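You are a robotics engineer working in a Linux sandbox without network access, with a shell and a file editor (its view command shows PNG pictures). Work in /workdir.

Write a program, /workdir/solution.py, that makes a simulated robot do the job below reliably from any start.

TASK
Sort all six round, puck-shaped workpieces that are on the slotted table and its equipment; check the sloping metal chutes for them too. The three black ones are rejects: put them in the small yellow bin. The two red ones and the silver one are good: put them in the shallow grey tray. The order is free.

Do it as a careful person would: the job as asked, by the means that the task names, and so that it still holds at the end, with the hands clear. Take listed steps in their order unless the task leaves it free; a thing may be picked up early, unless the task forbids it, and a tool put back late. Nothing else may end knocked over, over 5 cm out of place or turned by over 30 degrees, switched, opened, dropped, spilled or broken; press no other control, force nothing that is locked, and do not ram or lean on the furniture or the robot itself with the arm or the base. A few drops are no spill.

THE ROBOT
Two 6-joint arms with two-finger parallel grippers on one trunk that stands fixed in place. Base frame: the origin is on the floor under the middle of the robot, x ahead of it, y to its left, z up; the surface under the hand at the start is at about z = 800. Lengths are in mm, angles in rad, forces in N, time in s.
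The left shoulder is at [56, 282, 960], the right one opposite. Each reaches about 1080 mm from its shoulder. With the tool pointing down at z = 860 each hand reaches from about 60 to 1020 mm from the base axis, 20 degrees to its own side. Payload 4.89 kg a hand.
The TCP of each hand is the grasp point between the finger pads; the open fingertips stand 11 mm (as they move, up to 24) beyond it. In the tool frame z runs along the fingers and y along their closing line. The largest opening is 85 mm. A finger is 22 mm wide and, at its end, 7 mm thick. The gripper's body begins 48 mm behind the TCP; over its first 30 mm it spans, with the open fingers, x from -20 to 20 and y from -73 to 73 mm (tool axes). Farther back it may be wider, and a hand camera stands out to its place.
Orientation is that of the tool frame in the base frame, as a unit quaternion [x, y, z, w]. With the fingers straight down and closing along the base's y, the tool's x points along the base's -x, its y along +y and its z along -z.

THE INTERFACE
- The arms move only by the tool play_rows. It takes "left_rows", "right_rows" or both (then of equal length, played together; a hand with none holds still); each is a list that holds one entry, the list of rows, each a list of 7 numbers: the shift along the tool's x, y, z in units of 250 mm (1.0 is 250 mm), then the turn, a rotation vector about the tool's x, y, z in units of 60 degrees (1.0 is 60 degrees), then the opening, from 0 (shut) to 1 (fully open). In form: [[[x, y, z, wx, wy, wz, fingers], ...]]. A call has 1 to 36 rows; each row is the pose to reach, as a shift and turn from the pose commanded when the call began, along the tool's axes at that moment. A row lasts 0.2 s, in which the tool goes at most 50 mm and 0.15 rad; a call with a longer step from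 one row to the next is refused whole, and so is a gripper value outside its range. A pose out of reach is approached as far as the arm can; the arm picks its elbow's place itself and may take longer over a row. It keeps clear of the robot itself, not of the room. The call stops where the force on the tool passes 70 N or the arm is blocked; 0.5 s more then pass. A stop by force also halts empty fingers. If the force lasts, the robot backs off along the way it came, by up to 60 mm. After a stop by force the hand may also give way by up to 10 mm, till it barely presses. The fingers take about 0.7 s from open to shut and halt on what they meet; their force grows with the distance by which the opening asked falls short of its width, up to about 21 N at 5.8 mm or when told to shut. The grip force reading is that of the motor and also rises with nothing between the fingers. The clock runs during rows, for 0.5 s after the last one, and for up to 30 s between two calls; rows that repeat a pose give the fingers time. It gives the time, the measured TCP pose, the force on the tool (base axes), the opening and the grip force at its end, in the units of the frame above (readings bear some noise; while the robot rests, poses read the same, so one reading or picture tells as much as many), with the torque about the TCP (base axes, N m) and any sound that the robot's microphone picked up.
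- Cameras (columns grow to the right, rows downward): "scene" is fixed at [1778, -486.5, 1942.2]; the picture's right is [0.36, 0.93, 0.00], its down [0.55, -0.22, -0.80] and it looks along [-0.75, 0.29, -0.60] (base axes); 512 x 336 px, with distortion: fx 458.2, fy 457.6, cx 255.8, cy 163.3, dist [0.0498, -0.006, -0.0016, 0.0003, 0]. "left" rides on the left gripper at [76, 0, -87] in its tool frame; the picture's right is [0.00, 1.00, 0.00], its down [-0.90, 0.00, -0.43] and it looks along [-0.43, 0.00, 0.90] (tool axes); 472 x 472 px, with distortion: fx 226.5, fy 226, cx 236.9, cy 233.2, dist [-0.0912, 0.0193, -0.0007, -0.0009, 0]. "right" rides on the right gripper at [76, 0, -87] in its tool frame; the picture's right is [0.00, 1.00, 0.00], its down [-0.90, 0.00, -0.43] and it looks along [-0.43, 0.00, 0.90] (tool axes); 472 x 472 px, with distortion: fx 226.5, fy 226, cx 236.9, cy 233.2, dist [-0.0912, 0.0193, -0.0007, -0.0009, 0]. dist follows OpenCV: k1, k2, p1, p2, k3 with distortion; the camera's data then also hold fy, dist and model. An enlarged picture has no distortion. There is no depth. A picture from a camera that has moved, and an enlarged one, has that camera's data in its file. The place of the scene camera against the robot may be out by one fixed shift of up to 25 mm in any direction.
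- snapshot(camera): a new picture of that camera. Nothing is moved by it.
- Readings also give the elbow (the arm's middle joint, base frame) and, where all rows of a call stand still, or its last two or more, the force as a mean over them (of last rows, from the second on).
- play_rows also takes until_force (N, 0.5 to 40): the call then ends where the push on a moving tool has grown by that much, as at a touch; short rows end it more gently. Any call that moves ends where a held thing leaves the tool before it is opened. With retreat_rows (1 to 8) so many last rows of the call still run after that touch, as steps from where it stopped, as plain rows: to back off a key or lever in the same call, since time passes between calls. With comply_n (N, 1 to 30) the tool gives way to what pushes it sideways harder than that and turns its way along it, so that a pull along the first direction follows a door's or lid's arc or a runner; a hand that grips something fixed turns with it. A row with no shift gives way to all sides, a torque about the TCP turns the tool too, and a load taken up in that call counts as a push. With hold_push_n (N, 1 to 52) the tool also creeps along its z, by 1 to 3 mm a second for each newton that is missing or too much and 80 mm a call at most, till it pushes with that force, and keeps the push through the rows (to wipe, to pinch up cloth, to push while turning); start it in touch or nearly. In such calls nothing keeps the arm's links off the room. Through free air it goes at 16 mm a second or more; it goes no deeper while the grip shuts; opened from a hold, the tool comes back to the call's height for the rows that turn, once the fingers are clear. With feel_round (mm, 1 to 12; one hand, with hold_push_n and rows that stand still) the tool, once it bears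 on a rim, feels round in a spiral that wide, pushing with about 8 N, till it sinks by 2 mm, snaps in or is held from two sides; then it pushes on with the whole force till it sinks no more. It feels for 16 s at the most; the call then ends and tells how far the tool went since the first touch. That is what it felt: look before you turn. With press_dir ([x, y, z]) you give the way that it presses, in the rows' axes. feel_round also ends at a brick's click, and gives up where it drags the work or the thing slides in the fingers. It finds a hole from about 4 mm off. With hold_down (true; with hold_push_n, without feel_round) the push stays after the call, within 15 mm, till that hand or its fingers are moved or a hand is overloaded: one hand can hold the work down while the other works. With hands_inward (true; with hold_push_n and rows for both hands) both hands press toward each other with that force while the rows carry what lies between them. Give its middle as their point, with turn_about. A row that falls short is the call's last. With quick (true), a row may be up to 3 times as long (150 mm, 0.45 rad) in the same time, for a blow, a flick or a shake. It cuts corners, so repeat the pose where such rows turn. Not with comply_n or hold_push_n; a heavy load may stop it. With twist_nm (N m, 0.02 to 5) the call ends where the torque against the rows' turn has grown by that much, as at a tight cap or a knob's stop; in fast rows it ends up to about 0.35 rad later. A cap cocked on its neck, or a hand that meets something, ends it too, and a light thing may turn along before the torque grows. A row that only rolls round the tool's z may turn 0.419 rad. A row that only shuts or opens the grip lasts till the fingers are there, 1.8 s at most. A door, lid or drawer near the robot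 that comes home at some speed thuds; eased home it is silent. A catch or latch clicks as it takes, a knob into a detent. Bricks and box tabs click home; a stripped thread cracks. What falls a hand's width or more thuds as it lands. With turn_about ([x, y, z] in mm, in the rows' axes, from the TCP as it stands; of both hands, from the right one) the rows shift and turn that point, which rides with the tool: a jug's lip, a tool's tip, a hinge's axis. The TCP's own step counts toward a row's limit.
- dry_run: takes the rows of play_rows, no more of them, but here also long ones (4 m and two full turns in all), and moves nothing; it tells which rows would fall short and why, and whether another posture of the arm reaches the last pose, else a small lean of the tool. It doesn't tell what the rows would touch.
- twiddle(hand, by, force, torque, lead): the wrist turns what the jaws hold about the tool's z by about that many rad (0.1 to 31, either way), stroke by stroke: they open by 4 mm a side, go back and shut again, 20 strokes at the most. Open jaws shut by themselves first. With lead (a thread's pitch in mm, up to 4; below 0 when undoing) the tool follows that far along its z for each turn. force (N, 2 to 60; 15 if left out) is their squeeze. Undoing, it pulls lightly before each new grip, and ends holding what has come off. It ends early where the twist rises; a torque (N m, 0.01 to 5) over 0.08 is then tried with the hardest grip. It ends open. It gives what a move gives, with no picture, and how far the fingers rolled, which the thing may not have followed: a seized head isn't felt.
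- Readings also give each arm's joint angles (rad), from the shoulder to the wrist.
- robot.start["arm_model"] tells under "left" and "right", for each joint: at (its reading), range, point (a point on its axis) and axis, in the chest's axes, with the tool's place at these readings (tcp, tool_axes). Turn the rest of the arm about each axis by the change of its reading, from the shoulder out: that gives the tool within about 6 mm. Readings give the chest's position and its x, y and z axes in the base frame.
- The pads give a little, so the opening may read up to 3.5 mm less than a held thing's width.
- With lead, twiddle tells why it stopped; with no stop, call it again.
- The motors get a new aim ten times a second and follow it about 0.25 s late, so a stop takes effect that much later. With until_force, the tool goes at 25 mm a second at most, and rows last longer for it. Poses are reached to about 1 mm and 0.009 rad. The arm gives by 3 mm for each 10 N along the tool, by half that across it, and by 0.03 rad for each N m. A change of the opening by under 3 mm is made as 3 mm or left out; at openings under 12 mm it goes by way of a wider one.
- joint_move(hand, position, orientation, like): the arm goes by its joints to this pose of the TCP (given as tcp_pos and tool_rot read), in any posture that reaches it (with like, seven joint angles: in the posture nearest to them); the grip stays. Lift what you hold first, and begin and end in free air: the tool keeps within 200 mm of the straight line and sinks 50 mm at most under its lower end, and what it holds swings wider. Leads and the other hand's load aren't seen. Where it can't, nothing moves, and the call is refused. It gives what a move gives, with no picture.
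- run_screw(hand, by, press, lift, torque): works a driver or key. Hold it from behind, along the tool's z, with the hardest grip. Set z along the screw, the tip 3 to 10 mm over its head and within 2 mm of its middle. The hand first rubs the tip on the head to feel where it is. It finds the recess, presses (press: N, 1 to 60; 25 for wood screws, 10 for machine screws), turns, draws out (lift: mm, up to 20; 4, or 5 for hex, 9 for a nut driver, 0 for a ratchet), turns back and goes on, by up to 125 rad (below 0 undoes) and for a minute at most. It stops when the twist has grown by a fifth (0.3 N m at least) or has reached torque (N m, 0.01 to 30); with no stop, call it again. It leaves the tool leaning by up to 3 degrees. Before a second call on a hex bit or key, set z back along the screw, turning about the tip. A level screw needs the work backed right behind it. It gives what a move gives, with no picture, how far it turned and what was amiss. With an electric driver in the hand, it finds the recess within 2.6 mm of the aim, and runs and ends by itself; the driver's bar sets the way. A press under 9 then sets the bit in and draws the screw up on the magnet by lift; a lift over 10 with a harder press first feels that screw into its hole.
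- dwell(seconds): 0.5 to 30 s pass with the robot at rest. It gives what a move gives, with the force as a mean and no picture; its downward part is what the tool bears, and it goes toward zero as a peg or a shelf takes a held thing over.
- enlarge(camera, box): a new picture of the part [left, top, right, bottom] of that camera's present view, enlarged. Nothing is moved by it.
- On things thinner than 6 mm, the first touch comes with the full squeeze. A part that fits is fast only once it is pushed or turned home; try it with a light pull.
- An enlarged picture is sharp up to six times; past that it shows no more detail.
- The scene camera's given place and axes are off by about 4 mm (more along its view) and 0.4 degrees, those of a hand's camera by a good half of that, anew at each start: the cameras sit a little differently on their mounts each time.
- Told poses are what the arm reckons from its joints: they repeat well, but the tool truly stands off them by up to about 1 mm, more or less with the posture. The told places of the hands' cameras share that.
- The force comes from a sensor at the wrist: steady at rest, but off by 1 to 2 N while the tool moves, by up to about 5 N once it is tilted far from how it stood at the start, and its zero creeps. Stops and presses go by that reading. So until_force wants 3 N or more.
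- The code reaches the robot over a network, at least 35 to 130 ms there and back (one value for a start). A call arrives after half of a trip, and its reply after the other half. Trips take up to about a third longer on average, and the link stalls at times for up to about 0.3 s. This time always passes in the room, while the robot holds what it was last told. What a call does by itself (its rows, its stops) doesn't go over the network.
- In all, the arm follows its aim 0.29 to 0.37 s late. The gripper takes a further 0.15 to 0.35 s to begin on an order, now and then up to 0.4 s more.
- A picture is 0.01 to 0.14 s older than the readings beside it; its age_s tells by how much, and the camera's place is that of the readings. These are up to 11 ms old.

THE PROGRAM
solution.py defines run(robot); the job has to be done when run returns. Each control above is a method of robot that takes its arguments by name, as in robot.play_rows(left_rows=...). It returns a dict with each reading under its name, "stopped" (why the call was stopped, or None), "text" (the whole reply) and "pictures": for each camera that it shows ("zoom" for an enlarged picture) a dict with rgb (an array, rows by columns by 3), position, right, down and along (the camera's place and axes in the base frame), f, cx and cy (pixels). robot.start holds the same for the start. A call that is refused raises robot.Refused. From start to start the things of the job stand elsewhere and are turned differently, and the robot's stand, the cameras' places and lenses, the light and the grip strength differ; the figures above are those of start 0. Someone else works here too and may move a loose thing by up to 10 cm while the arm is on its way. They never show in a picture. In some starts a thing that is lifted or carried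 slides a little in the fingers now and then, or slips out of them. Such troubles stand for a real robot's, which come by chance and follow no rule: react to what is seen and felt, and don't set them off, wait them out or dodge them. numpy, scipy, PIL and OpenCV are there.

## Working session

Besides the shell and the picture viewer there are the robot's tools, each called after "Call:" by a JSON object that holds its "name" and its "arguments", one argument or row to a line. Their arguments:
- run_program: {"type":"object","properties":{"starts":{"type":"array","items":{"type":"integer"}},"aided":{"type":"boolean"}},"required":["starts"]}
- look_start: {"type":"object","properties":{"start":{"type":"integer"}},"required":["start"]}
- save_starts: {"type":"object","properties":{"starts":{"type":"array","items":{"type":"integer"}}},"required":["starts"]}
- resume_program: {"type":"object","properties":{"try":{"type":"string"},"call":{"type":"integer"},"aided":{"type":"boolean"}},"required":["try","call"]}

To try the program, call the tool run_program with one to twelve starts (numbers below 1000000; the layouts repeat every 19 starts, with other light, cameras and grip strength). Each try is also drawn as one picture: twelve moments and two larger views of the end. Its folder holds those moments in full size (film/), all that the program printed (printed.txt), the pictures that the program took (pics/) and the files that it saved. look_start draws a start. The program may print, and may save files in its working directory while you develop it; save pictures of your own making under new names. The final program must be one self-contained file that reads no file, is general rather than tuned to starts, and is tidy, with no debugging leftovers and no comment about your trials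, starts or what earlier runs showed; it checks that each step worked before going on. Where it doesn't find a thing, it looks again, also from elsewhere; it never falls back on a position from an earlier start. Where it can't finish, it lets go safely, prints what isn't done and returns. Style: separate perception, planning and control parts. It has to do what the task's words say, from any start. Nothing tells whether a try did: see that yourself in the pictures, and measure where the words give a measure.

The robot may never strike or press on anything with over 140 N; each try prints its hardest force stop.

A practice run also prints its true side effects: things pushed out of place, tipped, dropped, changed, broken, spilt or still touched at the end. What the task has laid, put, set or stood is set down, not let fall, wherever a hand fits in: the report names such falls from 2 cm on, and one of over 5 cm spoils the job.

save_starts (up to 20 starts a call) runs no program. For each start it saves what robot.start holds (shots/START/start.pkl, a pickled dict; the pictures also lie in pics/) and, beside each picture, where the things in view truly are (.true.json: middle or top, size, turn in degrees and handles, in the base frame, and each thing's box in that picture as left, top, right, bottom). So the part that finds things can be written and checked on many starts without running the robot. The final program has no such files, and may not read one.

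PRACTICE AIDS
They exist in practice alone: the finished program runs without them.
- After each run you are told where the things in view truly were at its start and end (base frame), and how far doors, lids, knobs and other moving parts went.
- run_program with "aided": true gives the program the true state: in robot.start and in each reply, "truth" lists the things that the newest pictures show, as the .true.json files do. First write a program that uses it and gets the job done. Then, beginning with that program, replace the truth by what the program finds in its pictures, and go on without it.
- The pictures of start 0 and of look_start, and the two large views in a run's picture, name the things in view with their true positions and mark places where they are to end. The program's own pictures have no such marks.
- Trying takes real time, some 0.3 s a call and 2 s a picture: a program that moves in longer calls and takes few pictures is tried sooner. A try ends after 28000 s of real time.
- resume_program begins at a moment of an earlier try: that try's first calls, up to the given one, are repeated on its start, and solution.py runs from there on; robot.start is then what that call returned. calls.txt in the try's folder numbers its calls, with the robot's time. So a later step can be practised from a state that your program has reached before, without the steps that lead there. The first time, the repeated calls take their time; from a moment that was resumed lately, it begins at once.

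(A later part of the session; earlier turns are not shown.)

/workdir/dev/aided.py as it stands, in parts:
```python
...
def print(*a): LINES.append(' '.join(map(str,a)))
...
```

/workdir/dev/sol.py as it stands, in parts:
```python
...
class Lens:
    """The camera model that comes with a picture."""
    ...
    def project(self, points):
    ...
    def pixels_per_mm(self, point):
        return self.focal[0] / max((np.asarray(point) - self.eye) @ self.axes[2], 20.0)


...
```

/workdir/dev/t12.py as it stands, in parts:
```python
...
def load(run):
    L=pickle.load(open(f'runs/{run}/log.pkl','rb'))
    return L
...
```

Call:
{"name": "run_program", "arguments": {
  "starts": [1007,1008,1009,1010,1011,1013,1014,1015,1016,1018,1020,1021]
}}

```text
start 1007: the simulator could not run this start; take another

start 1008: the simulator could not run this start; take another

start 1009: the program ran to its end; ended at 380 s after 198 calls; force stops 0; side effects: piece red tipped; picture: runs/020_start1009/film.png
truly, at the start (base frame, mm): black workpiece middle [362.0, 75.0, 811.0], turned -177.0 degrees; yellow reject tray middle [376.0, -137.0, 820.0], turned 23.0 degrees; black workpiece middle [822.0, -181.0, 843.0], turned -90.0 degrees; black workpiece middle [822.0, -223.0, 852.0], turned -90.0 degrees; red workpiece middle [258.0, 134.0, 812.0], turned 72.0 degrees; grey stock tray top [282.0, 300.0, 803.0], turned -90.0 degrees; red workpiece middle [362.0, 143.0, 812.0], turned -115.0 degrees; silver workpiece middle [257.0, 51.0, 812.0], turned 59.0 degrees; near arm upper link middle [615.0, -347.0, 957.0], turned to 0.0 degrees (shut -12.0, open 40.0); near arm forearm middle [558.0, -337.0, 950.0], turned to 48.0 degrees (shut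 -30.0, open 60.0); near arm turret middle [626.0, -334.0, 871.0], turned to 0.0 degrees (shut -110.0, open 12.0); near arm wrist middle [488.0, -337.0, 866.0], turned to 2.0 degrees (shut -60.0, open 70.0); steel pallet three middle [550.0, 160.0, 810.0], turned -90.0 degrees; steel pallet two middle [550.0, 408.0, 810.0], turned -90.0 degrees; near arm right jaw middle [450.0, -319.0, 818.0], slid to -0.0 (shut -4.0, open 17.0); near arm left jaw middle [450.0, -355.0, 818.0], slid to -0.0 (shut -4.0, open 17.0)
truly, at the end (base frame, mm): black workpiece middle [374.0, -167.0, 815.0], turned 60.0 degrees; yellow reject tray middle [376.0, -137.0, 820.0], turned 23.0 degrees; black workpiece middle [355.0, -122.0, 815.0], turned -148.0 degrees; black workpiece middle [403.0, -129.0, 815.0], turned -67.0 degrees; red workpiece middle [311.0, 354.0, 824.0], turned 91.0 degrees; grey stock tray top [282.0, 300.0, 803.0], turned -90.0 degrees; red workpiece middle [291.0, 294.0, 816.0], turned 169.0 degrees; silver workpiece middle [283.0, 231.0, 816.0], turned 69.0 degrees; near arm forearm middle [558.0, -337.0, 950.0], turned to 48.0 degrees (shut -30.0, open 60.0); near arm wrist middle [488.0, -337.0, 866.0], turned to 2.0 degrees (shut -60.0, open 70.0); near arm left jaw middle [450.0, -355.0, 818.0], slid to -0.0 (shut -4.0, open 17.0); steel pallet two middle [550.0, 408.0, 810.0], turned -90.0 degrees; near arm right jaw middle [450.0, -319.0, 818.0], slid to -0.0 (shut -4.0, open 17.0); near arm upper link middle [615.0, -347.0, 957.0], turned to 0.0 degrees (shut -12.0, open 40.0); red air valve middle [415.0, -369.0, 751.0], turned to 0.0 degrees (shut 0.0, open 90.0); near arm turret middle [626.0, -334.0, 871.0], turned to 0.0 degrees (shut -110.0, open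 12.0)
truly, parts that move: near arm upper link turns from -12 (shut) to 40 (open) degrees: 0 at the start, 0 to 0 on the way, 0 at the end; near arm forearm turns from -30 (shut) to 60 (open) degrees: 48 at the start, 48 to 48 on the way, 48 at the end; near arm turret turns from -110 (shut) to 12 (open) degrees: 0 at the start, 0 to 0 on the way, 0 at the end; near arm wrist turns from -60 (shut) to 70 (open) degrees: 2 at the start, 2 to 2 on the way, 2 at the end; near arm right jaw slides from -4 (shut) to 17 (open) mm: -0 at the start, -0 to -0 on the way, -0 at the end; near arm left jaw slides from -4 (shut) to 17 (open) mm: -0 at the start, -0 to -0 on the way, -0 at the end; red air valve turns from 0 (shut) to 90 (open) degrees: 0 at the start, 0 to 0 on the way, 0 at the end; far arm upper link turns from -12 (shut) to 40 (open) degrees: 0 at the start, 0 to 0 on the way, 0 at the end
All six workpieces are sorted.

start 1010: the program ran to its end; ended at 283 s after 145 calls; force stops 0; side effects: none; picture: runs/020_start1010/film.png
truly, at the start (base frame, mm): black workpiece middle [356.0, 270.0, 811.0], turned -119.0 degrees; yellow reject tray middle [488.0, -5.0, 820.0], turned -141.0 degrees; black workpiece middle [872.0, -131.0, 843.0], turned -90.0 degrees; black workpiece middle [872.0, -173.0, 852.0], turned -90.0 degrees; red workpiece middle [298.0, 146.0, 812.0], turned 89.0 degrees; grey stock tray top [390.0, 501.0, 803.0], turned -90.0 degrees; red workpiece middle [477.0, 172.0, 812.0], turned 100.0 degrees; silver workpiece middle [365.0, -25.0, 812.0], turned -22.0 degrees; near arm forearm middle [608.0, -287.0, 950.0], turned to 48.0 degrees (shut -30.0, open 60.0); near arm upper link middle [665.0,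 -297.0, 957.0], turned to 0.0 degrees (shut -12.0, open 40.0); near arm wrist middle [538.0, -287.0, 866.0], turned to 2.0 degrees (shut -60.0, open 70.0); near arm turret middle [676.0, -284.0, 871.0], turned to 0.0 degrees (shut -110.0, open 12.0); steel pallet two middle [600.0, 458.0, 810.0], turned -90.0 degrees; near arm right jaw middle [500.0, -269.0, 818.0], slid to -0.0 (shut -4.0, open 17.0); near arm left jaw middle [500.0, -305.0, 818.0], slid to -0.0 (shut -4.0, open 17.0); steel pallet three middle [600.0, 210.0, 810.0], turned -90.0 degrees
truly, at the end (base frame, mm): black workpiece middle [463.0, 2.0, 815.0], turned -170.0 degrees; yellow reject tray middle [488.0, -5.0, 820.0], turned -141.0 degrees; black workpiece middle [492.0, -34.0, 815.0], turned -54.0 degrees; black workpiece middle [510.0, 12.0, 815.0], turned -46.0 degrees; red workpiece middle [390.0, 564.0, 816.0], turned 90.0 degrees; grey stock tray top [390.0, 501.0, 803.0], turned -90.0 degrees; red workpiece middle [391.0, 435.0, 816.0], turned 100.0 degrees; silver workpiece middle [392.0, 500.0, 816.0], turned -22.0 degrees; grey stock tray middle [390.0, 501.0, 811.0], turned -90.0 degrees; steel pallet two middle [600.0, 458.0, 810.0], turned -90.0 degrees; near arm wrist middle [538.0, -287.0, 866.0], turned to 2.0 degrees (shut -60.0, open 70.0); near arm forearm middle [608.0, -287.0, 950.0], turned to 48.0 degrees (shut -30.0, open 60.0); near arm left jaw middle [500.0, -305.0, 818.0], slid to -0.0 (shut -4.0, open 17.0); near arm right jaw middle [500.0, -269.0, 818.0], slid to -0.0 (shut -4.0, open 17.0); red air valve middle [465.0, -319.0, 751.0], turned to 0.0 degrees (shut 0.0, open 90.0); near arm upper link middle [665.0, -297.0, 957.0], turned to 0.0 degrees (shut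 -12.0, open 40.0)
truly, parts that move: near arm forearm turns from -30 (shut) to 60 (open) degrees: 48 at the start, 48 to 48 on the way, 48 at the end; near arm upper link turns from -12 (shut) to 40 (open) degrees: 0 at the start, 0 to 0 on the way, 0 at the end; near arm wrist turns from -60 (shut) to 70 (open) degrees: 2 at the start, 2 to 2 on the way, 2 at the end; near arm turret turns from -110 (shut) to 12 (open) degrees: 0 at the start, 0 to 0 on the way, 0 at the end; near arm right jaw slides from -4 (shut) to 17 (open) mm: -0 at the start, -0 to -0 on the way, -0 at the end; near arm left jaw slides from -4 (shut) to 17 (open) mm: -0 at the start, -0 to -0 on the way, -0 at the end; red air valve turns from 0 (shut) to 90 (open) degrees: 0 at the start, 0 to 0 on the way, 0 at the end; far arm upper link turns from -12 (shut) to 40 (open) degrees: 0 at the start, 0 to 0 on the way, 0 at the end
All six workpieces are sorted.

start 1011: the program ran to its end; ended at 300 s after 144 calls; force stops 0; side effects: none; picture: runs/020_start1011/film.png
truly, at the start (base frame, mm): black workpiece middle [384.0, 92.0, 811.0], turned 77.0 degrees; yellow reject tray middle [320.0, -45.0, 820.0], turned -17.0 degrees; black workpiece middle [822.0, -131.0, 843.0], turned -90.0 degrees; black workpiece middle [822.0, -173.0, 852.0], turned -90.0 degrees; red workpiece middle [230.0, 112.0, 812.0], turned -111.0 degrees; grey stock tray top [405.0, 350.0, 803.0], turned -90.0 degrees; red workpiece middle [458.0, 109.0, 812.0], turned -78.0 degrees; silver workpiece middle [311.0, 73.0, 812.0], turned 85.0 degrees; near arm upper link middle [615.0, -297.0, 957.0], turned to 0.0 degrees (shut -12.0, open 40.0); near arm forearm middle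 [558.0, -287.0, 950.0], turned to 48.0 degrees (shut -30.0, open 60.0); near arm turret middle [626.0, -284.0, 871.0], turned to 0.0 degrees (shut -110.0, open 12.0); near arm wrist middle [488.0, -287.0, 866.0], turned to 2.0 degrees (shut -60.0, open 70.0); steel pallet two middle [550.0, 458.0, 810.0], turned -90.0 degrees; near arm right jaw middle [450.0, -269.0, 818.0], slid to -0.0 (shut -4.0, open 17.0); near arm left jaw middle [450.0, -305.0, 818.0], slid to -0.0 (shut -4.0, open 17.0); steel pallet three middle [550.0, 210.0, 810.0], turned -90.0 degrees
truly, at the end (base frame, mm): black workpiece middle [330.0, -72.0, 815.0], turned 151.0 degrees; yellow reject tray middle [320.0, -45.0, 820.0], turned -17.0 degrees; black workpiece middle [343.0, -28.0, 815.0], turned 71.0 degrees; black workpiece middle [293.0, -37.0, 815.0], turned -106.0 degrees; red workpiece middle [404.0, 413.0, 816.0], turned -111.0 degrees; grey stock tray top [405.0, 350.0, 803.0], turned -90.0 degrees; red workpiece middle [403.0, 285.0, 816.0], turned -78.0 degrees; silver workpiece middle [404.0, 349.0, 816.0], turned 45.0 degrees; steel pallet two middle [550.0, 458.0, 810.0], turned -90.0 degrees; near arm forearm middle [558.0, -287.0, 950.0], turned to 48.0 degrees (shut -30.0, open 60.0); near arm wrist middle [488.0, -287.0, 866.0], turned to 2.0 degrees (shut -60.0, open 70.0); near arm left jaw middle [450.0, -305.0, 818.0], slid to -0.0 (shut -4.0, open 17.0); grey stock tray middle [405.0, 350.0, 811.0], turned -90.0 degrees; near arm right jaw middle [450.0, -269.0, 818.0], slid to -0.0 (shut -4.0, open 17.0); near arm upper link middle [615.0, -297.0, 957.0], turned to 0.0 degrees (shut -12.0, open 40.0); red air valve middle [415.0, -319.0, 751.0], turned to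 0.0 degrees (shut 0.0, open 90.0)
truly, parts that move: near arm upper link turns from -12 (shut) to 40 (open) degrees: 0 at the start, 0 to 0 on the way, 0 at the end; near arm forearm turns from -30 (shut) to 60 (open) degrees: 48 at the start, 48 to 48 on the way, 48 at the end; near arm turret turns from -110 (shut) to 12 (open) degrees: 0 at the start, 0 to 0 on the way, 0 at the end; near arm wrist turns from -60 (shut) to 70 (open) degrees: 2 at the start, 2 to 2 on the way, 2 at the end; near arm right jaw slides from -4 (shut) to 17 (open) mm: -0 at the start, -0 to -0 on the way, -0 at the end; near arm left jaw slides from -4 (shut) to 17 (open) mm: -0 at the start, -0 to -0 on the way, -0 at the end; red air valve turns from 0 (shut) to 90 (open) degrees: 0 at the start, 0 to 0 on the way, 0 at the end; far arm upper link turns from -12 (shut) to 40 (open) degrees: 0 at the start, 0 to 0 on the way, 0 at the end
All six workpieces are sorted.

start 1013: the program ran to its end; ended at 336 s after 160 calls; force stops 0; side effects: none; picture: runs/020_start1013/film.png
truly, at the start (base frame, mm): black workpiece middle [354.0, 136.0, 811.0], turned -145.0 degrees; yellow reject tray middle [403.0, -213.0, 820.0], turned -27.0 degrees; black workpiece middle [822.0, -231.0, 843.0], turned -90.0 degrees; black workpiece middle [822.0, -273.0, 852.0], turned -90.0 degrees; red workpiece middle [229.0, 60.0, 812.0], turned -124.0 degrees; grey stock tray top [340.0, 336.0, 803.0], turned -90.0 degrees; red workpiece middle [255.0, -5.0, 812.0], turned 8.0 degrees; silver workpiece middle [261.0, -96.0, 812.0], turned -128.0 degrees; near arm forearm middle [558.0, -387.0, 950.0], turned to 48.0 degrees (shut -30.0, open 60.0); near arm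 upper link middle [615.0, -397.0, 957.0], turned to 0.0 degrees (shut -12.0, open 40.0); near arm wrist middle [488.0, -387.0, 866.0], turned to 2.0 degrees (shut -60.0, open 70.0); near arm turret middle [626.0, -384.0, 871.0], turned to 0.0 degrees (shut -110.0, open 12.0); near arm right jaw middle [450.0, -369.0, 818.0], slid to -0.0 (shut -4.0, open 17.0); near arm left jaw middle [450.0, -405.0, 818.0], slid to -0.0 (shut -4.0, open 17.0); steel pallet three middle [550.0, 110.0, 810.0], turned -90.0 degrees; steel pallet two middle [550.0, 358.0, 810.0], turned -90.0 degrees
truly, at the end (base frame, mm): black workpiece middle [427.0, -197.0, 815.0], turned -83.0 degrees; yellow reject tray middle [403.0, -213.0, 820.0], turned -27.0 degrees; black workpiece middle [403.0, -239.0, 815.0], turned 61.0 degrees; black workpiece middle [379.0, -198.0, 815.0], turned -118.0 degrees; red workpiece middle [341.0, 399.0, 816.0], turned -91.0 degrees; grey stock tray top [340.0, 336.0, 803.0], turned -90.0 degrees; red workpiece middle [341.0, 271.0, 816.0], turned 10.0 degrees; silver workpiece middle [340.0, 334.0, 816.0], turned -128.0 degrees; near arm forearm middle [558.0, -387.0, 950.0], turned to 48.0 degrees (shut -30.0, open 60.0); near arm wrist middle [488.0, -387.0, 866.0], turned to 2.0 degrees (shut -60.0, open 70.0); near arm left jaw middle [450.0, -405.0, 818.0], slid to -0.0 (shut -4.0, open 17.0); near arm right jaw middle [450.0, -369.0, 818.0], slid to -0.0 (shut -4.0, open 17.0); near arm upper link middle [615.0, -397.0, 957.0], turned to 0.0 degrees (shut -12.0, open 40.0); steel pallet two middle [550.0, 358.0, 810.0], turned -90.0 degrees; red air valve middle [415.0, -419.0, 751.0], turned to 0.0 degrees (shut 0.0, open 90.0); grey stock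 tray middle [340.0, 336.0, 811.0], turned -90.0 degrees
truly, parts that move: near arm forearm turns from -30 (shut) to 60 (open) degrees: 48 at the start, 48 to 48 on the way, 48 at the end; near arm upper link turns from -12 (shut) to 40 (open) degrees: 0 at the start, 0 to 0 on the way, 0 at the end; near arm wrist turns from -60 (shut) to 70 (open) degrees: 2 at the start, 2 to 2 on the way, 2 at the end; near arm turret turns from -110 (shut) to 12 (open) degrees: 0 at the start, 0 to 0 on the way, 0 at the end; near arm right jaw slides from -4 (shut) to 17 (open) mm: -0 at the start, -0 to -0 on the way, -0 at the end; near arm left jaw slides from -4 (shut) to 17 (open) mm: -0 at the start, -0 to -0 on the way, -0 at the end; red air valve turns from 0 (shut) to 90 (open) degrees: 0 at the start, 0 to 0 on the way, 0 at the end; far arm upper link turns from -12 (shut) to 40 (open) degrees: 0 at the start, 0 to 0 on the way, 0 at the end
All six workpieces are sorted.

start 1014: the simulator could not run this start; take another

start 1015: the program ran to its end; ended at 306 s after 156 calls; force stops 0; side effects: none; picture: runs/020_start1015/film.png
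truly, at the start (base frame, mm): black workpiece middle [233.0, -73.0, 811.0], turned 58.0 degrees; yellow reject tray middle [411.0, -110.0, 820.0], turned 100.0 degrees; black workpiece middle [822.0, -131.0, 843.0], turned -90.0 degrees; black workpiece middle [822.0, -173.0, 852.0], turned -90.0 degrees; red workpiece middle [233.0, 26.0, 812.0], turned -64.0 degrees; grey stock tray top [340.0, 274.0, 803.0], turned -90.0 degrees; red workpiece middle [359.0, 95.0, 812.0], turned -11.0 degrees; silver workpiece middle [314.0, 10.0, 812.0], turned -42.0 degrees; near arm forearm middle [558.0, -287.0, 950.0], turned to 48.0 degrees (shut -30.0, open 60.0); near arm upper link middle [615.0, -297.0, 957.0], turned to 0.0 degrees (shut -12.0, open 40.0); near arm turret middle [626.0, -284.0, 871.0], turned to 0.0 degrees (shut -110.0, open 12.0); near arm wrist middle [488.0, -287.0, 866.0], turned to 2.0 degrees (shut -60.0, open 70.0); steel pallet three middle [550.0, 210.0, 810.0], turned -90.0 degrees; near arm right jaw middle [450.0, -269.0, 818.0], slid to -0.0 (shut -4.0, open 17.0); steel pallet two middle [550.0, 458.0, 810.0], turned -90.0 degrees; near arm left jaw middle [450.0, -305.0, 818.0], slid to -0.0 (shut -4.0, open 17.0)
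truly, at the end (base frame, mm): black workpiece middle [384.0, -101.0, 815.0], turned 69.0 degrees; yellow reject tray middle [411.0, -110.0, 820.0], turned 100.0 degrees; black workpiece middle [433.0, -93.0, 815.0], turned 9.0 degrees; black workpiece middle [415.0, -138.0, 815.0], turned -169.0 degrees; red workpiece middle [340.0, 208.0, 816.0], turned -66.0 degrees; grey stock tray top [340.0, 274.0, 803.0], turned -90.0 degrees; red workpiece middle [341.0, 272.0, 816.0], turned -10.0 degrees; silver workpiece middle [340.0, 336.0, 816.0], turned -41.0 degrees; steel pallet two middle [550.0, 458.0, 810.0], turned -90.0 degrees; near arm forearm middle [558.0, -287.0, 950.0], turned to 48.0 degrees (shut -30.0, open 60.0); near arm wrist middle [488.0, -287.0, 866.0], turned to 2.0 degrees (shut -60.0, open 70.0); near arm left jaw middle [450.0, -305.0, 818.0], slid to -0.0 (shut -4.0, open 17.0); near arm right jaw middle [450.0, -269.0, 818.0], slid to -0.0 (shut -4.0, open 17.0); near arm upper link middle [615.0, -297.0, 957.0], turned to 0.0 degrees (shut -12.0, open 40.0); red air valve middle [415.0, -319.0, 751.0], turned to 0.0 degrees (shut 0.0, open 90.0); grey stock tray middle [340.0, 274.0, 811.0], turned -90.0 degrees
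truly, parts that move: near arm forearm turns from -30 (shut) to 60 (open) degrees: 48 at the start, 48 to 48 on the way, 48 at the end; near arm upper link turns from -12 (shut) to 40 (open) degrees: 0 at the start, 0 to 0 on the way, 0 at the end; near arm turret turns from -110 (shut) to 12 (open) degrees: 0 at the start, 0 to 0 on the way, 0 at the end; near arm wrist turns from -60 (shut) to 70 (open) degrees: 2 at the start, 2 to 2 on the way, 2 at the end; near arm right jaw slides from -4 (shut) to 17 (open) mm: -0 at the start, -0 to -0 on the way, -0 at the end; near arm left jaw slides from -4 (shut) to 17 (open) mm: -0 at the start, -0 to -0 on the way, -0 at the end; red air valve turns from 0 (shut) to 90 (open) degrees: 0 at the start, 0 to 0 on the way, 0 at the end; far arm upper link turns from -12 (shut) to 40 (open) degrees: 0 at the start, 0 to 0 on the way, 0 at the end
All six workpieces are sorted.

start 1016: the program ran to its end; ended at 336 s after 159 calls; force stops 0; side effects: none; picture: runs/020_start1016/film.png
truly, at the start (base frame, mm): black workpiece middle [270.0, 216.0, 811.0], turned -117.0 degrees; yellow reject tray middle [365.0, -125.0, 820.0], turned -75.0 degrees; black workpiece middle [822.0, -231.0, 843.0], turned -90.0 degrees; black workpiece middle [822.0, -273.0, 852.0], turned -90.0 degrees; red workpiece middle [241.0, 35.0, 812.0], turned 179.0 degrees; grey stock tray top [340.0, 409.0, 803.0], turned -90.0 degrees; red workpiece middle [386.0, 85.0, 812.0], turned -137.0 degrees; silver workpiece middle [228.0, 135.0, 812.0], turned 124.0 degrees; near arm forearm middle [558.0, -387.0, 950.0], turned to 48.0 degrees (shut -30.0, open 60.0); near arm upper link middle [615.0, -397.0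, 957.0], turned to 0.0 degrees (shut -12.0, open 40.0); steel pallet two middle [550.0, 358.0, 810.0], turned -90.0 degrees; near arm wrist middle [488.0, -387.0, 866.0], turned to 2.0 degrees (shut -60.0, open 70.0); near arm turret middle [626.0, -384.0, 871.0], turned to 0.0 degrees (shut -110.0, open 12.0); near arm right jaw middle [450.0, -369.0, 818.0], slid to -0.0 (shut -4.0, open 17.0); near arm left jaw middle [450.0, -405.0, 818.0], slid to -0.0 (shut -4.0, open 17.0); grey stock tray middle [340.0, 409.0, 811.0], turned -90.0 degrees
truly, at the end (base frame, mm): black workpiece middle [395.0, -131.0, 815.0], turned -97.0 degrees; yellow reject tray middle [365.0, -125.0, 820.0], turned -75.0 degrees; black workpiece middle [359.0, -99.0, 815.0], turned -92.0 degrees; black workpiece middle [347.0, -145.0, 815.0], turned -23.0 degrees; red workpiece middle [338.0, 408.0, 816.0], turned 179.0 degrees; grey stock tray top [340.0, 409.0, 803.0], turned -90.0 degrees; red workpiece middle [339.0, 343.0, 816.0], turned -137.0 degrees; silver workpiece middle [341.0, 472.0, 816.0], turned 124.0 degrees; near arm forearm middle [558.0, -387.0, 950.0], turned to 48.0 degrees (shut -30.0, open 60.0); near arm wrist middle [488.0, -387.0, 866.0], turned to 2.0 degrees (shut -60.0, open 70.0); near arm left jaw middle [450.0, -405.0, 818.0], slid to -0.0 (shut -4.0, open 17.0); near arm right jaw middle [450.0, -369.0, 818.0], slid to -0.0 (shut -4.0, open 17.0); near arm upper link middle [615.0, -397.0, 957.0], turned to 0.0 degrees (shut -12.0, open 40.0); grey stock tray middle [340.0, 409.0, 811.0], turned -90.0 degrees; steel pallet two middle [550.0, 358.0, 810.0], turned -90.0 degrees; red air valve middle [415.0, -419.0, 751.0], turned to 0.0 degrees (shut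 0.0, open 90.0)
truly, parts that move: near arm forearm turns from -30 (shut) to 60 (open) degrees: 48 at the start, 48 to 48 on the way, 48 at the end; near arm upper link turns from -12 (shut) to 40 (open) degrees: 0 at the start, 0 to 0 on the way, 0 at the end; near arm wrist turns from -60 (shut) to 70 (open) degrees: 2 at the start, 2 to 2 on the way, 2 at the end; near arm turret turns from -110 (shut) to 12 (open) degrees: 0 at the start, 0 to 0 on the way, 0 at the end; near arm right jaw slides from -4 (shut) to 17 (open) mm: -0 at the start, -0 to -0 on the way, -0 at the end; near arm left jaw slides from -4 (shut) to 17 (open) mm: -0 at the start, -0 to -0 on the way, -0 at the end; red air valve turns from 0 (shut) to 90 (open) degrees: 0 at the start, 0 to 0 on the way, 0 at the end; far arm upper link turns from -12 (shut) to 40 (open) degrees: 0 at the start, 0 to 0 on the way, 0 at the end
All six workpieces are sorted.

start 1018: the simulator could not run this start; take another

start 1020: the program ran to its end; ended at 290 s after 144 calls; force stops 0; side effects: none; picture: runs/020_start1020/film.png
truly, at the start (base frame, mm): black workpiece middle [436.0, 247.0, 811.0], turned 96.0 degrees; yellow reject tray middle [439.0, -49.0, 821.0], turned 60.0 degrees; black workpiece middle [822.0, -131.0, 843.0], turned -90.0 degrees; black workpiece middle [822.0, -173.0, 852.0], turned -90.0 degrees; red workpiece middle [317.0, 18.0, 812.0], turned -111.0 degrees; grey stock tray top [340.0, 416.0, 803.0], turned -90.0 degrees; red workpiece middle [387.0, 108.0, 812.0], turned 118.0 degrees; silver workpiece middle [275.0, 115.0, 812.0], turned -168.0 degrees; near arm forearm middle [558.0, -287.0, 950.0], turned to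 48.0 degrees (shut -30.0, open 60.0); near arm upper link middle [615.0, -297.0, 957.0], turned to 0.0 degrees (shut -12.0, open 40.0); near arm wrist middle [488.0, -287.0, 866.0], turned to 2.0 degrees (shut -60.0, open 70.0); near arm turret middle [626.0, -284.0, 871.0], turned to 0.0 degrees (shut -110.0, open 12.0); near arm right jaw middle [450.0, -269.0, 818.0], slid to -0.0 (shut -4.0, open 17.0); near arm left jaw middle [450.0, -305.0, 818.0], slid to -0.0 (shut -4.0, open 17.0); steel pallet three middle [550.0, 210.0, 810.0], turned -90.0 degrees; red air valve middle [415.0, -319.0, 751.0], turned to 0.0 degrees (shut 0.0, open 90.0)
truly, at the end (base frame, mm): black workpiece middle [465.0, -48.0, 817.0], turned 97.0 degrees; yellow reject tray middle [439.0, -49.0, 821.0], turned 60.0 degrees; black workpiece middle [425.0, -25.0, 816.0], turned -33.0 degrees; black workpiece middle [425.0, -73.0, 817.0], turned -37.0 degrees; red workpiece middle [343.0, 416.0, 816.0], turned -112.0 degrees; grey stock tray top [340.0, 416.0, 803.0], turned -90.0 degrees; red workpiece middle [344.0, 352.0, 816.0], turned 113.0 degrees; silver workpiece middle [343.0, 480.0, 816.0], turned -168.0 degrees; steel pallet two middle [550.0, 458.0, 810.0], turned -90.0 degrees; near arm forearm middle [558.0, -287.0, 950.0], turned to 48.0 degrees (shut -30.0, open 60.0); near arm wrist middle [488.0, -287.0, 866.0], turned to 2.0 degrees (shut -60.0, open 70.0); grey stock tray middle [340.0, 416.0, 811.0], turned -90.0 degrees; near arm left jaw middle [450.0, -305.0, 818.0], slid to -0.0 (shut -4.0, open 17.0); near arm right jaw middle [450.0, -269.0, 818.0], slid to -0.0 (shut -4.0, open 17.0); near arm upper link middle [615.0, -297.0, 957.0], turned to 0.0 degrees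 (shut -12.0, open 40.0); red air valve middle [415.0, -319.0, 751.0], turned to 0.0 degrees (shut 0.0, open 90.0)
truly, parts that move: near arm forearm turns from -30 (shut) to 60 (open) degrees: 48 at the start, 48 to 48 on the way, 48 at the end; near arm upper link turns from -12 (shut) to 40 (open) degrees: 0 at the start, 0 to 0 on the way, 0 at the end; near arm wrist turns from -60 (shut) to 70 (open) degrees: 2 at the start, 2 to 2 on the way, 2 at the end; near arm turret turns from -110 (shut) to 12 (open) degrees: 0 at the start, 0 to 0 on the way, 0 at the end; near arm right jaw slides from -4 (shut) to 17 (open) mm: -0 at the start, -0 to -0 on the way, -0 at the end; near arm left jaw slides from -4 (shut) to 17 (open) mm: -0 at the start, -0 to -0 on the way, -0 at the end; red air valve turns from 0 (shut) to 90 (open) degrees: 0 at the start, 0 to 0 on the way, 0 at the end; far arm upper link turns from -12 (shut) to 40 (open) degrees: 0 at the start, 0 to 0 on the way, 0 at the end
All six workpieces are sorted.

start 1021: the program ran to its end; ended at 298 s after 146 calls; force stops 0; side effects: none; picture: runs/020_start1021/film.png
truly, at the start (base frame, mm): black workpiece middle [425.0, 241.0, 811.0], turned 42.0 degrees; yellow reject tray middle [329.0, -28.0, 820.0], turned 106.0 degrees; black workpiece middle [822.0, -131.0, 843.0], turned -90.0 degrees; black workpiece middle [822.0, -173.0, 852.0], turned -90.0 degrees; red workpiece middle [292.0, 188.0, 812.0], turned -92.0 degrees; grey stock tray top [340.0, 399.0, 803.0], turned -90.0 degrees; red workpiece middle [461.0, -31.0, 812.0], turned 19.0 degrees; silver workpiece middle [320.0, 86.0, 812.0], turned -31.0 degrees; near arm forearm middle [558.0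, -287.0, 950.0], turned to 48.0 degrees (shut -30.0, open 60.0); near arm upper link middle [615.0, -297.0, 957.0], turned to 0.0 degrees (shut -12.0, open 40.0); near arm turret middle [626.0, -284.0, 871.0], turned to 0.0 degrees (shut -110.0, open 12.0); near arm wrist middle [488.0, -287.0, 866.0], turned to 2.0 degrees (shut -60.0, open 70.0); steel pallet two middle [550.0, 458.0, 810.0], turned -90.0 degrees; steel pallet three middle [550.0, 210.0, 810.0], turned -90.0 degrees; near arm right jaw middle [450.0, -269.0, 818.0], slid to -0.0 (shut -4.0, open 17.0); near arm left jaw middle [450.0, -305.0, 818.0], slid to -0.0 (shut -4.0, open 17.0)
truly, at the end (base frame, mm): black workpiece middle [346.0, -8.0, 815.0], turned 122.0 degrees; yellow reject tray middle [329.0, -28.0, 820.0], turned 106.0 degrees; black workpiece middle [301.0, -25.0, 815.0], turned 13.0 degrees; black workpiece middle [336.0, -57.0, 815.0], turned -164.0 degrees; red workpiece middle [340.0, 461.0, 816.0], turned -92.0 degrees; grey stock tray top [340.0, 399.0, 803.0], turned -90.0 degrees; red workpiece middle [342.0, 333.0, 816.0], turned 19.0 degrees; silver workpiece middle [343.0, 397.0, 816.0], turned 21.0 degrees; steel pallet two middle [550.0, 458.0, 810.0], turned -90.0 degrees; near arm forearm middle [558.0, -287.0, 950.0], turned to 48.0 degrees (shut -30.0, open 60.0); near arm wrist middle [488.0, -287.0, 866.0], turned to 2.0 degrees (shut -60.0, open 70.0); near arm left jaw middle [450.0, -305.0, 818.0], slid to -0.0 (shut -4.0, open 17.0); grey stock tray middle [340.0, 399.0, 811.0], turned -90.0 degrees; near arm right jaw middle [450.0, -269.0, 818.0], slid to -0.0 (shut -4.0, open 17.0); near arm upper link middle [615.0, -297.0, 957.0], turned to 0.0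 degrees (shut -12.0, open 40.0); red air valve middle [415.0, -319.0, 751.0], turned to 0.0 degrees (shut 0.0, open 90.0)
truly, parts that move: near arm forearm turns from -30 (shut) to 60 (open) degrees: 48 at the start, 48 to 48 on the way, 48 at the end; near arm upper link turns from -12 (shut) to 40 (open) degrees: 0 at the start, 0 to 0 on the way, 0 at the end; near arm turret turns from -110 (shut) to 12 (open) degrees: 0 at the start, 0 to 0 on the way, 0 at the end; near arm wrist turns from -60 (shut) to 70 (open) degrees: 2 at the start, 2 to 2 on the way, 2 at the end; near arm right jaw slides from -4 (shut) to 17 (open) mm: -0 at the start, -0 to -0 on the way, -0 at the end; near arm left jaw slides from -4 (shut) to 17 (open) mm: -0 at the start, -0 to -0 on the way, -0 at the end; red air valve turns from 0 (shut) to 90 (open) degrees: 0 at the start, 0 to 0 on the way, 0 at the end; far arm turret turns from -40 (shut) to 110 (open) degrees: -0 at the start, -0 to -0 on the way, -0 at the end
All six workpieces are sorted.
```

View /workdir/runs/020_start1009/film.png

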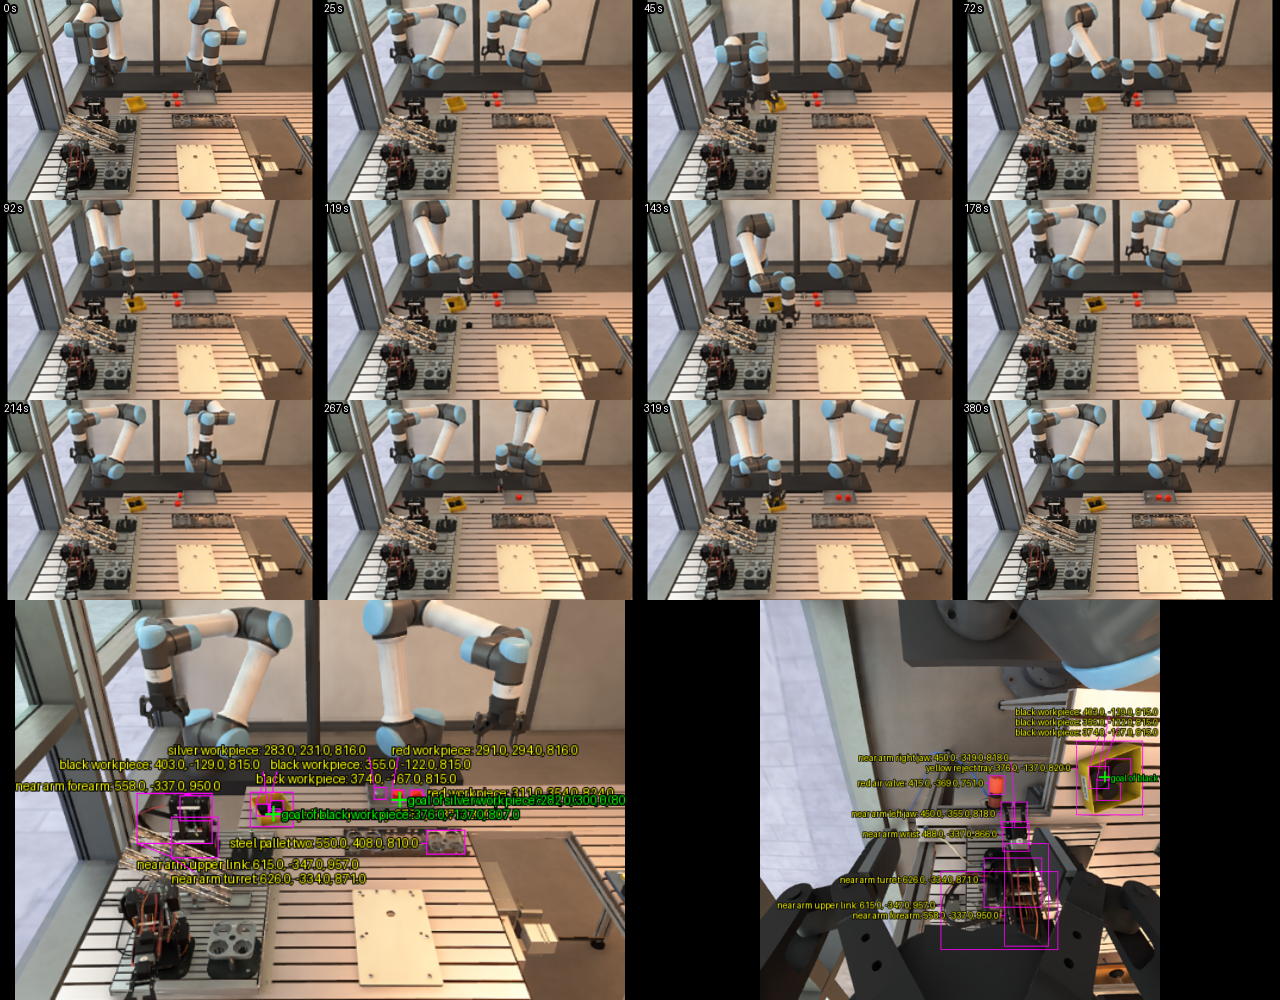

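```bash
cd /workdir; ls runs/020_start1009/pics | grep -c png; ls runs/020_start1009/pics | grep png | tr '\n' ' '; awk '{printf "%s:%s%s ",$1,$2,substr($4,1,1)}' runs/020_start1009/calls.txt | cut -c1-2200
```

```text
69
000_left.png 000_right.png 000_scene.png 004_left.png 005_zoom.png 007_zoom.png 009_zoom.png 012_zoom.png 014_zoom.png 016_zoom.png 019_zoom.png 021_zoom.png 025_right.png 026_zoom.png 028_zoom.png 030_right.png 031_zoom.png 033_zoom.png 035_zoom.png 038_zoom.png 041_zoom.png 046_zoom.png 054_right.png 062_zoom.png 068_zoom.png 077_right.png 078_zoom.png 079_zoom.png 082_zoom.png 084_zoom.png 086_zoom.png 091_zoom.png 098_right.png 105_zoom.png 108_zoom.png 113_zoom.png 118_zoom.png 125_left.png 126_zoom.png 127_zoom.png 130_left.png 131_zoom.png 132_zoom.png 134_left.png 135_zoom.png 136_zoom.png 138_zoom.png 140_zoom.png 143_zoom.png 147_zoom.png 153_left.png 160_zoom.png 162_zoom.png 164_zoom.png 169_zoom.png 175_left.png 182_zoom.png 185_zoom.png 187_zoom.png 192_zoom.png 198_right.png 205_zoom.png 208_zoom.png 210_zoom.png 215_zoom.png 220_left.png 227_zoom.png 230_zoom.png 234_zoom.png 1:3.5p 2:5.9p 3:6.0s 4:12.9e 5:13.0e 6:16.3p 7:16.4e 8:18.2p 9:18.3e 10:21.1p 11:21.2e 12:22.9p 13:23.1e 14:25.4p 15:25.5e 16:27.2p 17:27.3e 18:33.4p 19:36.3p 20:36.4s 21:39.4e 22:39.5e 23:44.2p 24:44.3s 25:44.7e 26:44.9e 27:48.2p 28:48.3e 29:50.0p 30:50.2e 31:60.1p 32:60.2e 33:62.6p 34:65.3p 35:69.2p 36:69.3e 37:72.2p 38:74.2p 39:76.9p 40:78.6p 41:83.2p 42:83.3s 43:86.0p 44:88.5p 45:89.8p 46:91.9p 47:95.0p 48:95.1e 49:98.3p 50:101.8p 51:105.8p 52:105.9e 53:108.7p 54:110.8p 55:112.4p 56:116.0p 57:119.3p 58:122.4p 59:122.5s 60:122.8e 61:123.0e 62:126.1p 63:126.2e 64:128.0p 65:128.2e 66:131.3p 67:131.4e 68:133.8p 69:135.7p 70:139.6p 71:139.8e 72:142.6p 73:144.4p 74:147.2p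 75:150.4p 76:150.5s 77:153.1p 78:155.3p 79:156.6p 80:158.5p 81:161.4p 82:161.5e 83:164.5p 84:166.8p 85:166.9e 86:169.3p 87:171.2p 88:175.1p 89:175.2e 90:178.0p 91:180.9p 92:184.9p 93:185.0e 94:188.0p 95:190.1p 96:192.8p 97:194.7p 98:197.0p 99:197.2s 100:197.6e 101:197.7e 102:200.6p 103:200.7s 104:201.0e 105:201.1e 106:204.8p 107:204.9s 108:205.1e 109:205.2e 110:208.2p 111:208.3e 112:210.0p 113:210.2e 114:214.4p 115:214.5e 116:216.6p 117:219.9p 118:223.7p 119:223.8e 120:226.7p 121:228.6p 122:231.3p 123:234.8p 124:234.9s 125:237.0p 126:239.4p 127:240.7p 128:242.6p 129:244.8p 130:244.9e 131:246.9p 132:247.0e 133:248.8p 134:248.8e 135:252.5p 136:256.0p 137:259.9p 138:260.0e 139:263.0p 140:264.5p 141:267.4p 142:271.4p 143:271.5s 144:273.6p 145:276.6p 146:277.8p 147:279.7p 148:282.2p 149:282.3e 150:284.9p 151:288.8p 152:288.9e 153:290.7p 154:290.8e 155:294.6p 156:296.7p 157:300.6p 158:300.8e 159:303.5p 160:305.4p 161:307.0p 162:311.5p 163:316.0p 164:316.1s 165:318.8p 166:320.9p 167:322.3p 168:324.1p 169:326.4p 170:326.5e 171:329.7p 172:333.0p 173:333.1e 174:334.9p 175:335.0e 176:337.9p 177:339.8p 178:343.6p 179:343.8e 180:346.8p 181:348.6p 182:351.4p 183:354.3p 184:354.4s 185:356.4p 186:358.9p 187:360.1p 188:362.0p 189:364.5p 190:364.6e 191:367.5p 192:370.2p 193:370.3e 194:373.3p 195:375.8p 196:375.9e 197:378.7p 198:380.0p 
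```

```bash
cd /workdir && python3 - <<'E'
from PIL import Image, ImageDraw
ns=['108_zoom','113_zoom','118_zoom','125_left','126_zoom','127_zoom','138_zoom','140_zoom','147_zoom','153_left','160_zoom','230_zoom']
W=Image.new('RGB',(4*330,3*330))
for i,n in enumerate(ns):
    im=Image.open(f'runs/020_start1009/pics/{n}.png').convert('RGB'); im.thumbnail((328,328)); ImageDraw.Draw(im).text((3,3),n,fill=(0,255,0)); W.paste(im,(i%4*330,i//4*330))
W.save('dev/v1.png')
E
```

```text
(no output)
```

View /workdir/dev/v1.png

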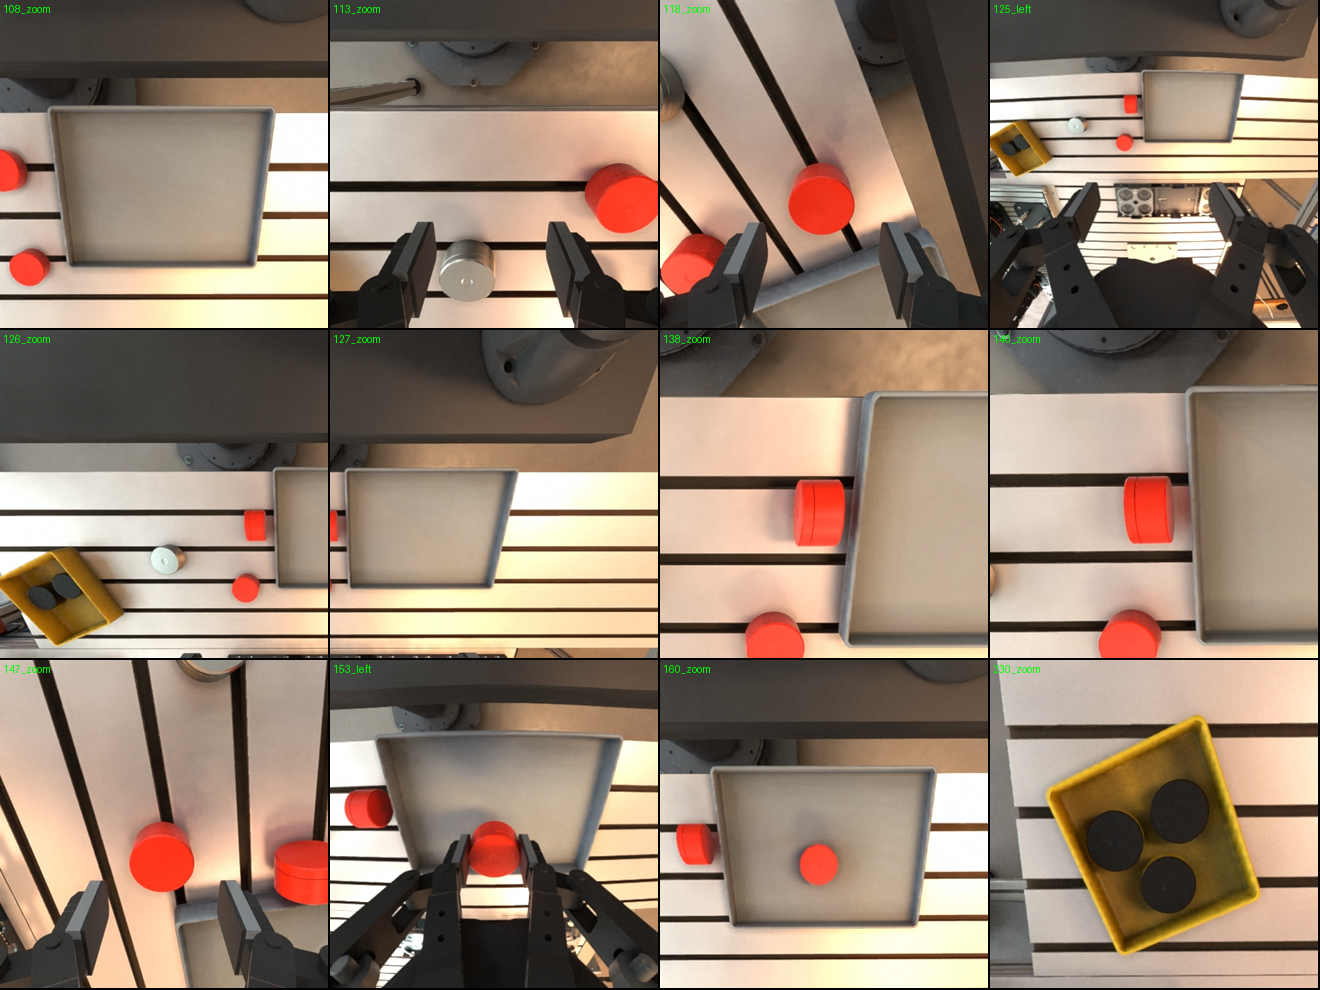

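```bash
cd /workdir && cat > dev/t22.py <<'E'
import pickle,sys,numpy as np
sys.path.insert(0,'dev')
from sol import *
from PIL import Image, ImageDraw
L=pickle.load(open('runs/010_start8/log.pkl','rb'))
seen={}
for i,e in enumerate(L):
    for t in e['truth'] or []:
        if 'work' in t['name'] and abs(t.get('tilt',0))>50:
            c=np.array(t['centre'],float); ln=Lens(e['pic']); px=ln.project(c); s=ln.pixels_per_mm(c); h,w=np.shape(e['pic']['rgb'])[:2]
            if 30*s<px[0]<w-30*s and 30*s<px[1]<h-30*s and s>1.5:
                seen.setdefault((t['name'][:3],tuple(c),t['tilt']),[]).append((i,px,s))
for k,v in seen.items(): print(k,[(i,round(s,1)) for i,_,s in v])
print([t for t in L[0]['truth'] if 'work' in t['name']][:1])
tiles=[]
for k,v in seen.items():
    for i,px,s in sorted(v,key=lambda x:-x[2])[:3]:
        im=Image.fromarray(np.asarray(L[i]['pic']['rgb'],np.uint8)).crop(tuple(np.r_[px-32*s,px+32*s].astype(int))).resize((210,210),Image.BICUBIC)
        ImageDraw.Draw(im).text((2,2),f'{i} {k[0]} t{k[2]}',fill=(0,255,0)); tiles.append(im)
W=Image.new('RGB',(6*212,212*((len(tiles)+5)//6)))
for j,t in enumerate(tiles): W.paste(t,(j%6*212,j//6*212))
W.save('dev/v1.png')
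E
python3 dev/t22.py; grep -n "def run" -A45 runs/010_start8/solution.py | tail -75 | head -80 | cut -c1-160
```

```text
('red', (np.float64(279.0), np.float64(40.0), np.float64(812.0)), 180) [(7, np.float64(2.1)), (20, np.float64(2.3)), (21, np.float64(2.3)), (37, np.float64(2.2))]
('red', (np.float64(340.0), np.float64(334.0), np.float64(866.0)), 179) [(38, np.float64(1.8))]
('bla', (np.float64(234.0), np.float64(-60.0), np.float64(820.0)), 90) [(223, np.float64(2.0)), (224, np.float64(2.0)), (225, np.float64(2.2)), (226, np.float64(2.2)), (245, np.float64(2.1)), (246, np.float64(2.1)), (247, np.float64(2.2)), (248, np.float64(2.2))]
[{'name': 'black workpiece', 'centre': [233.0, -73.0, 811.0], 'size': [40.0, 40.0, 22.0], 'yaw': 58.0, 'tilt': 0, 'foot_top_z': [800.0, 822.0]}]
1134-import pickle as _pk, time as _tm, traceback as _tb
1135-_L=[]; _P=[]
1136-def _say(*a): _L.append(' '.join(map(str,a)))
1137-def _f(x):
1138-    if isinstance(x,Puck): return f"<{x.colour} {np.round(x.centre,1).tolist()} t{np.degrees(x.tilt):.0f} s{x.score:.2f}>"
1139-    if isinstance(x,Container): return f"<{x.name} {None if x.pose is None else np.round(x.pose*[1,1,57.3],1).tolist()}>"
1140-    if isinstance(x,View): return f"v{getattr(x,'idx','')}"
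1141-    if isinstance(x,Arm): return x.side
1142-    if isinstance(x,Grasp): return f"<yaw {np.degrees(x.yaw):.0f}>"
1143-    if isinstance(x,np.ndarray): return str(np.round(x,1).tolist()) if x.size<7 else f"arr{x.shape}"
1144-    if isinstance(x,(list,tuple)): return '['+', '.join(map(_f,x))+']'
1145-    if isinstance(x,(Sorter,TableMap,HandCamera)): return ''
1146-    if isinstance(x,float): return f"{x:.2f}"
1147-    return str(x)
1148-def _trace(owner,name,pre=False,args=True):
1149-    f=getattr(owner,name) if owner else globals()[name]
1150-    def g(*a,**k):
1151-        sa=' '.join(_f(x) for x in a) if args else ''
1152-        if pre: _say('>>',name,sa)
1153-        r=f(*a,**k)
1154-        if not pre or r is not None: _say('  ',name,'' if pre else sa,'=',_f(r))
1155-        return r
1156-    if owner: setattr(owner,name,g)
1157-    else: globals()[name]=g
1158-for _n in ('inspect','check','transfer','pick','carry','set_down','put_aside','lose'): _trace(Sorter,_n,True)
1159-_sv=Sorter.survey
1160-def _survey(s,st):
1161-    _say('>> survey',_f(np.array(st))); return _sv(s,st)
1162-Sorter.survey=_survey
1163-for _n in ('puck_leads','plan_grasp','plan_berth','plan_rest','mount_error'): _trace(None,_n,args=False)
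1164-_ip=is_puck
1165-def is_puck(views,p):
1166-    r=_ip(views,p); face=p.top+rings(p.axis,[9,11,13,15],24)
1167-    _say('     is_puck',_f(p),f'con {contrast(views,p.centre[None])[0]:.2f} plain {np.mean([v.edginess(face) for v in views]):.2f}',bool(r)); return r
1168-for _n in ('identify_pucks','sight_puck','find_container','container_in_place','is_container'): _trace(None,_n)
1169-class _Proxy:
1170-    def __init__(s,r): s.r=r; s.start=r.start; s.Refused=r.Refused; s.truth=None; s.n=0; s.seen=set()
1171-    def _pic(s,rep):
1172-        s.n+=1; t=rep.get('truth'); s.truth=t['things'] if isinstance(t,dict) else t
--
1196:def run(robot):
1197-    t0=_tm.process_time(); p=_Proxy(robot)
1198-    try: _run(p)
1199-    except Exception: _say(_tb.format_exc()); raise
1200-    finally:
1201-        _pk.dump(_P,open('log.pkl','wb')); open('lines.txt','w').write('\n'.join(_L))
1202-        c=lambda k:sum(k in l for l in _L)
1203-        print(f"calls {p.n} pics {len(_P)} cpu {_tm.process_time()-t0:.0f} surveys {c('>> survey')} inspects {c('>> inspect')} picks {c('>> pick')} lost {c
1204-
1205-def _run(robot):
1206-    S=Sorter(robot)
1207-    T=[t for t in robot.start['truth']['things']] if isinstance(robot.start['truth'],dict) else robot.start['truth']
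1208-    arm=S.take_arm([(400,300)]); arm.fly((400,200)); S.table.add(arm.camera.look())
1209-    T={(t['name'],tuple(t.get('centre',t.get('top')))) for t in robot.truth+T}
1210-    pal=[c for n,c in T if 'pallet three' in n][0]; dx,dy=pal[0]-550,pal[1]-110
1211-    _say('DX',dx,dy)
1212-    for q in [(550,110,815),(550,358,815)]: S.inspect(arm,np.array(q,float)+[dx,dy,0])
1213-    P=[Puck(n.split()[0],np.array(c),UP) for n,c in sorted(T) if 'workpiece' in n and c[2]<820]
1214-    done=set()
1215-    for p in P:
1216-        if p.colour in done: continue
1217-        done.add(p.colour)
1218-        yaw={'black':1.2,'red':0.6,'silver':1.53}[p.colour]
1219-        g=Grasp(yaw,UP,29.2-p.height/2,29.2)
1220-        if not S.pick(arm,p,g): continue
1221-        a=np.radians(72); ax=np.r_[np.sin(a)*heading(yaw),np.cos(a)]
1222-        h=Grasp(yaw,ax,g.stand_off,0)
1223-        arm.move(at_height(p.centre,950)); arm.move(at_height(p.centre,950),h.rotation)
1224-        p.centre[2]=826
1225-        arm.move(h.position(p)+25*UP,step=20,until_force=8); arm.move(h.position(p)-8*UP,step=3,until_force=4)
1226-        arm.release(60); arm.move(arm.position+30*ax+10*UP,step=10); arm.move(arm.position+100*UP); arm.fly(arm.position)
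1227-    arm=S.take_arm([(800,-200)])
1228-    for q in [(925,-230,835),(690,-230,850),(735,-230,835)]: S.inspect(arm,np.array(q,float)+[dx,dy,0])
1229-    S.pucks=[]
1230-    S.sort(); S.finish()
```

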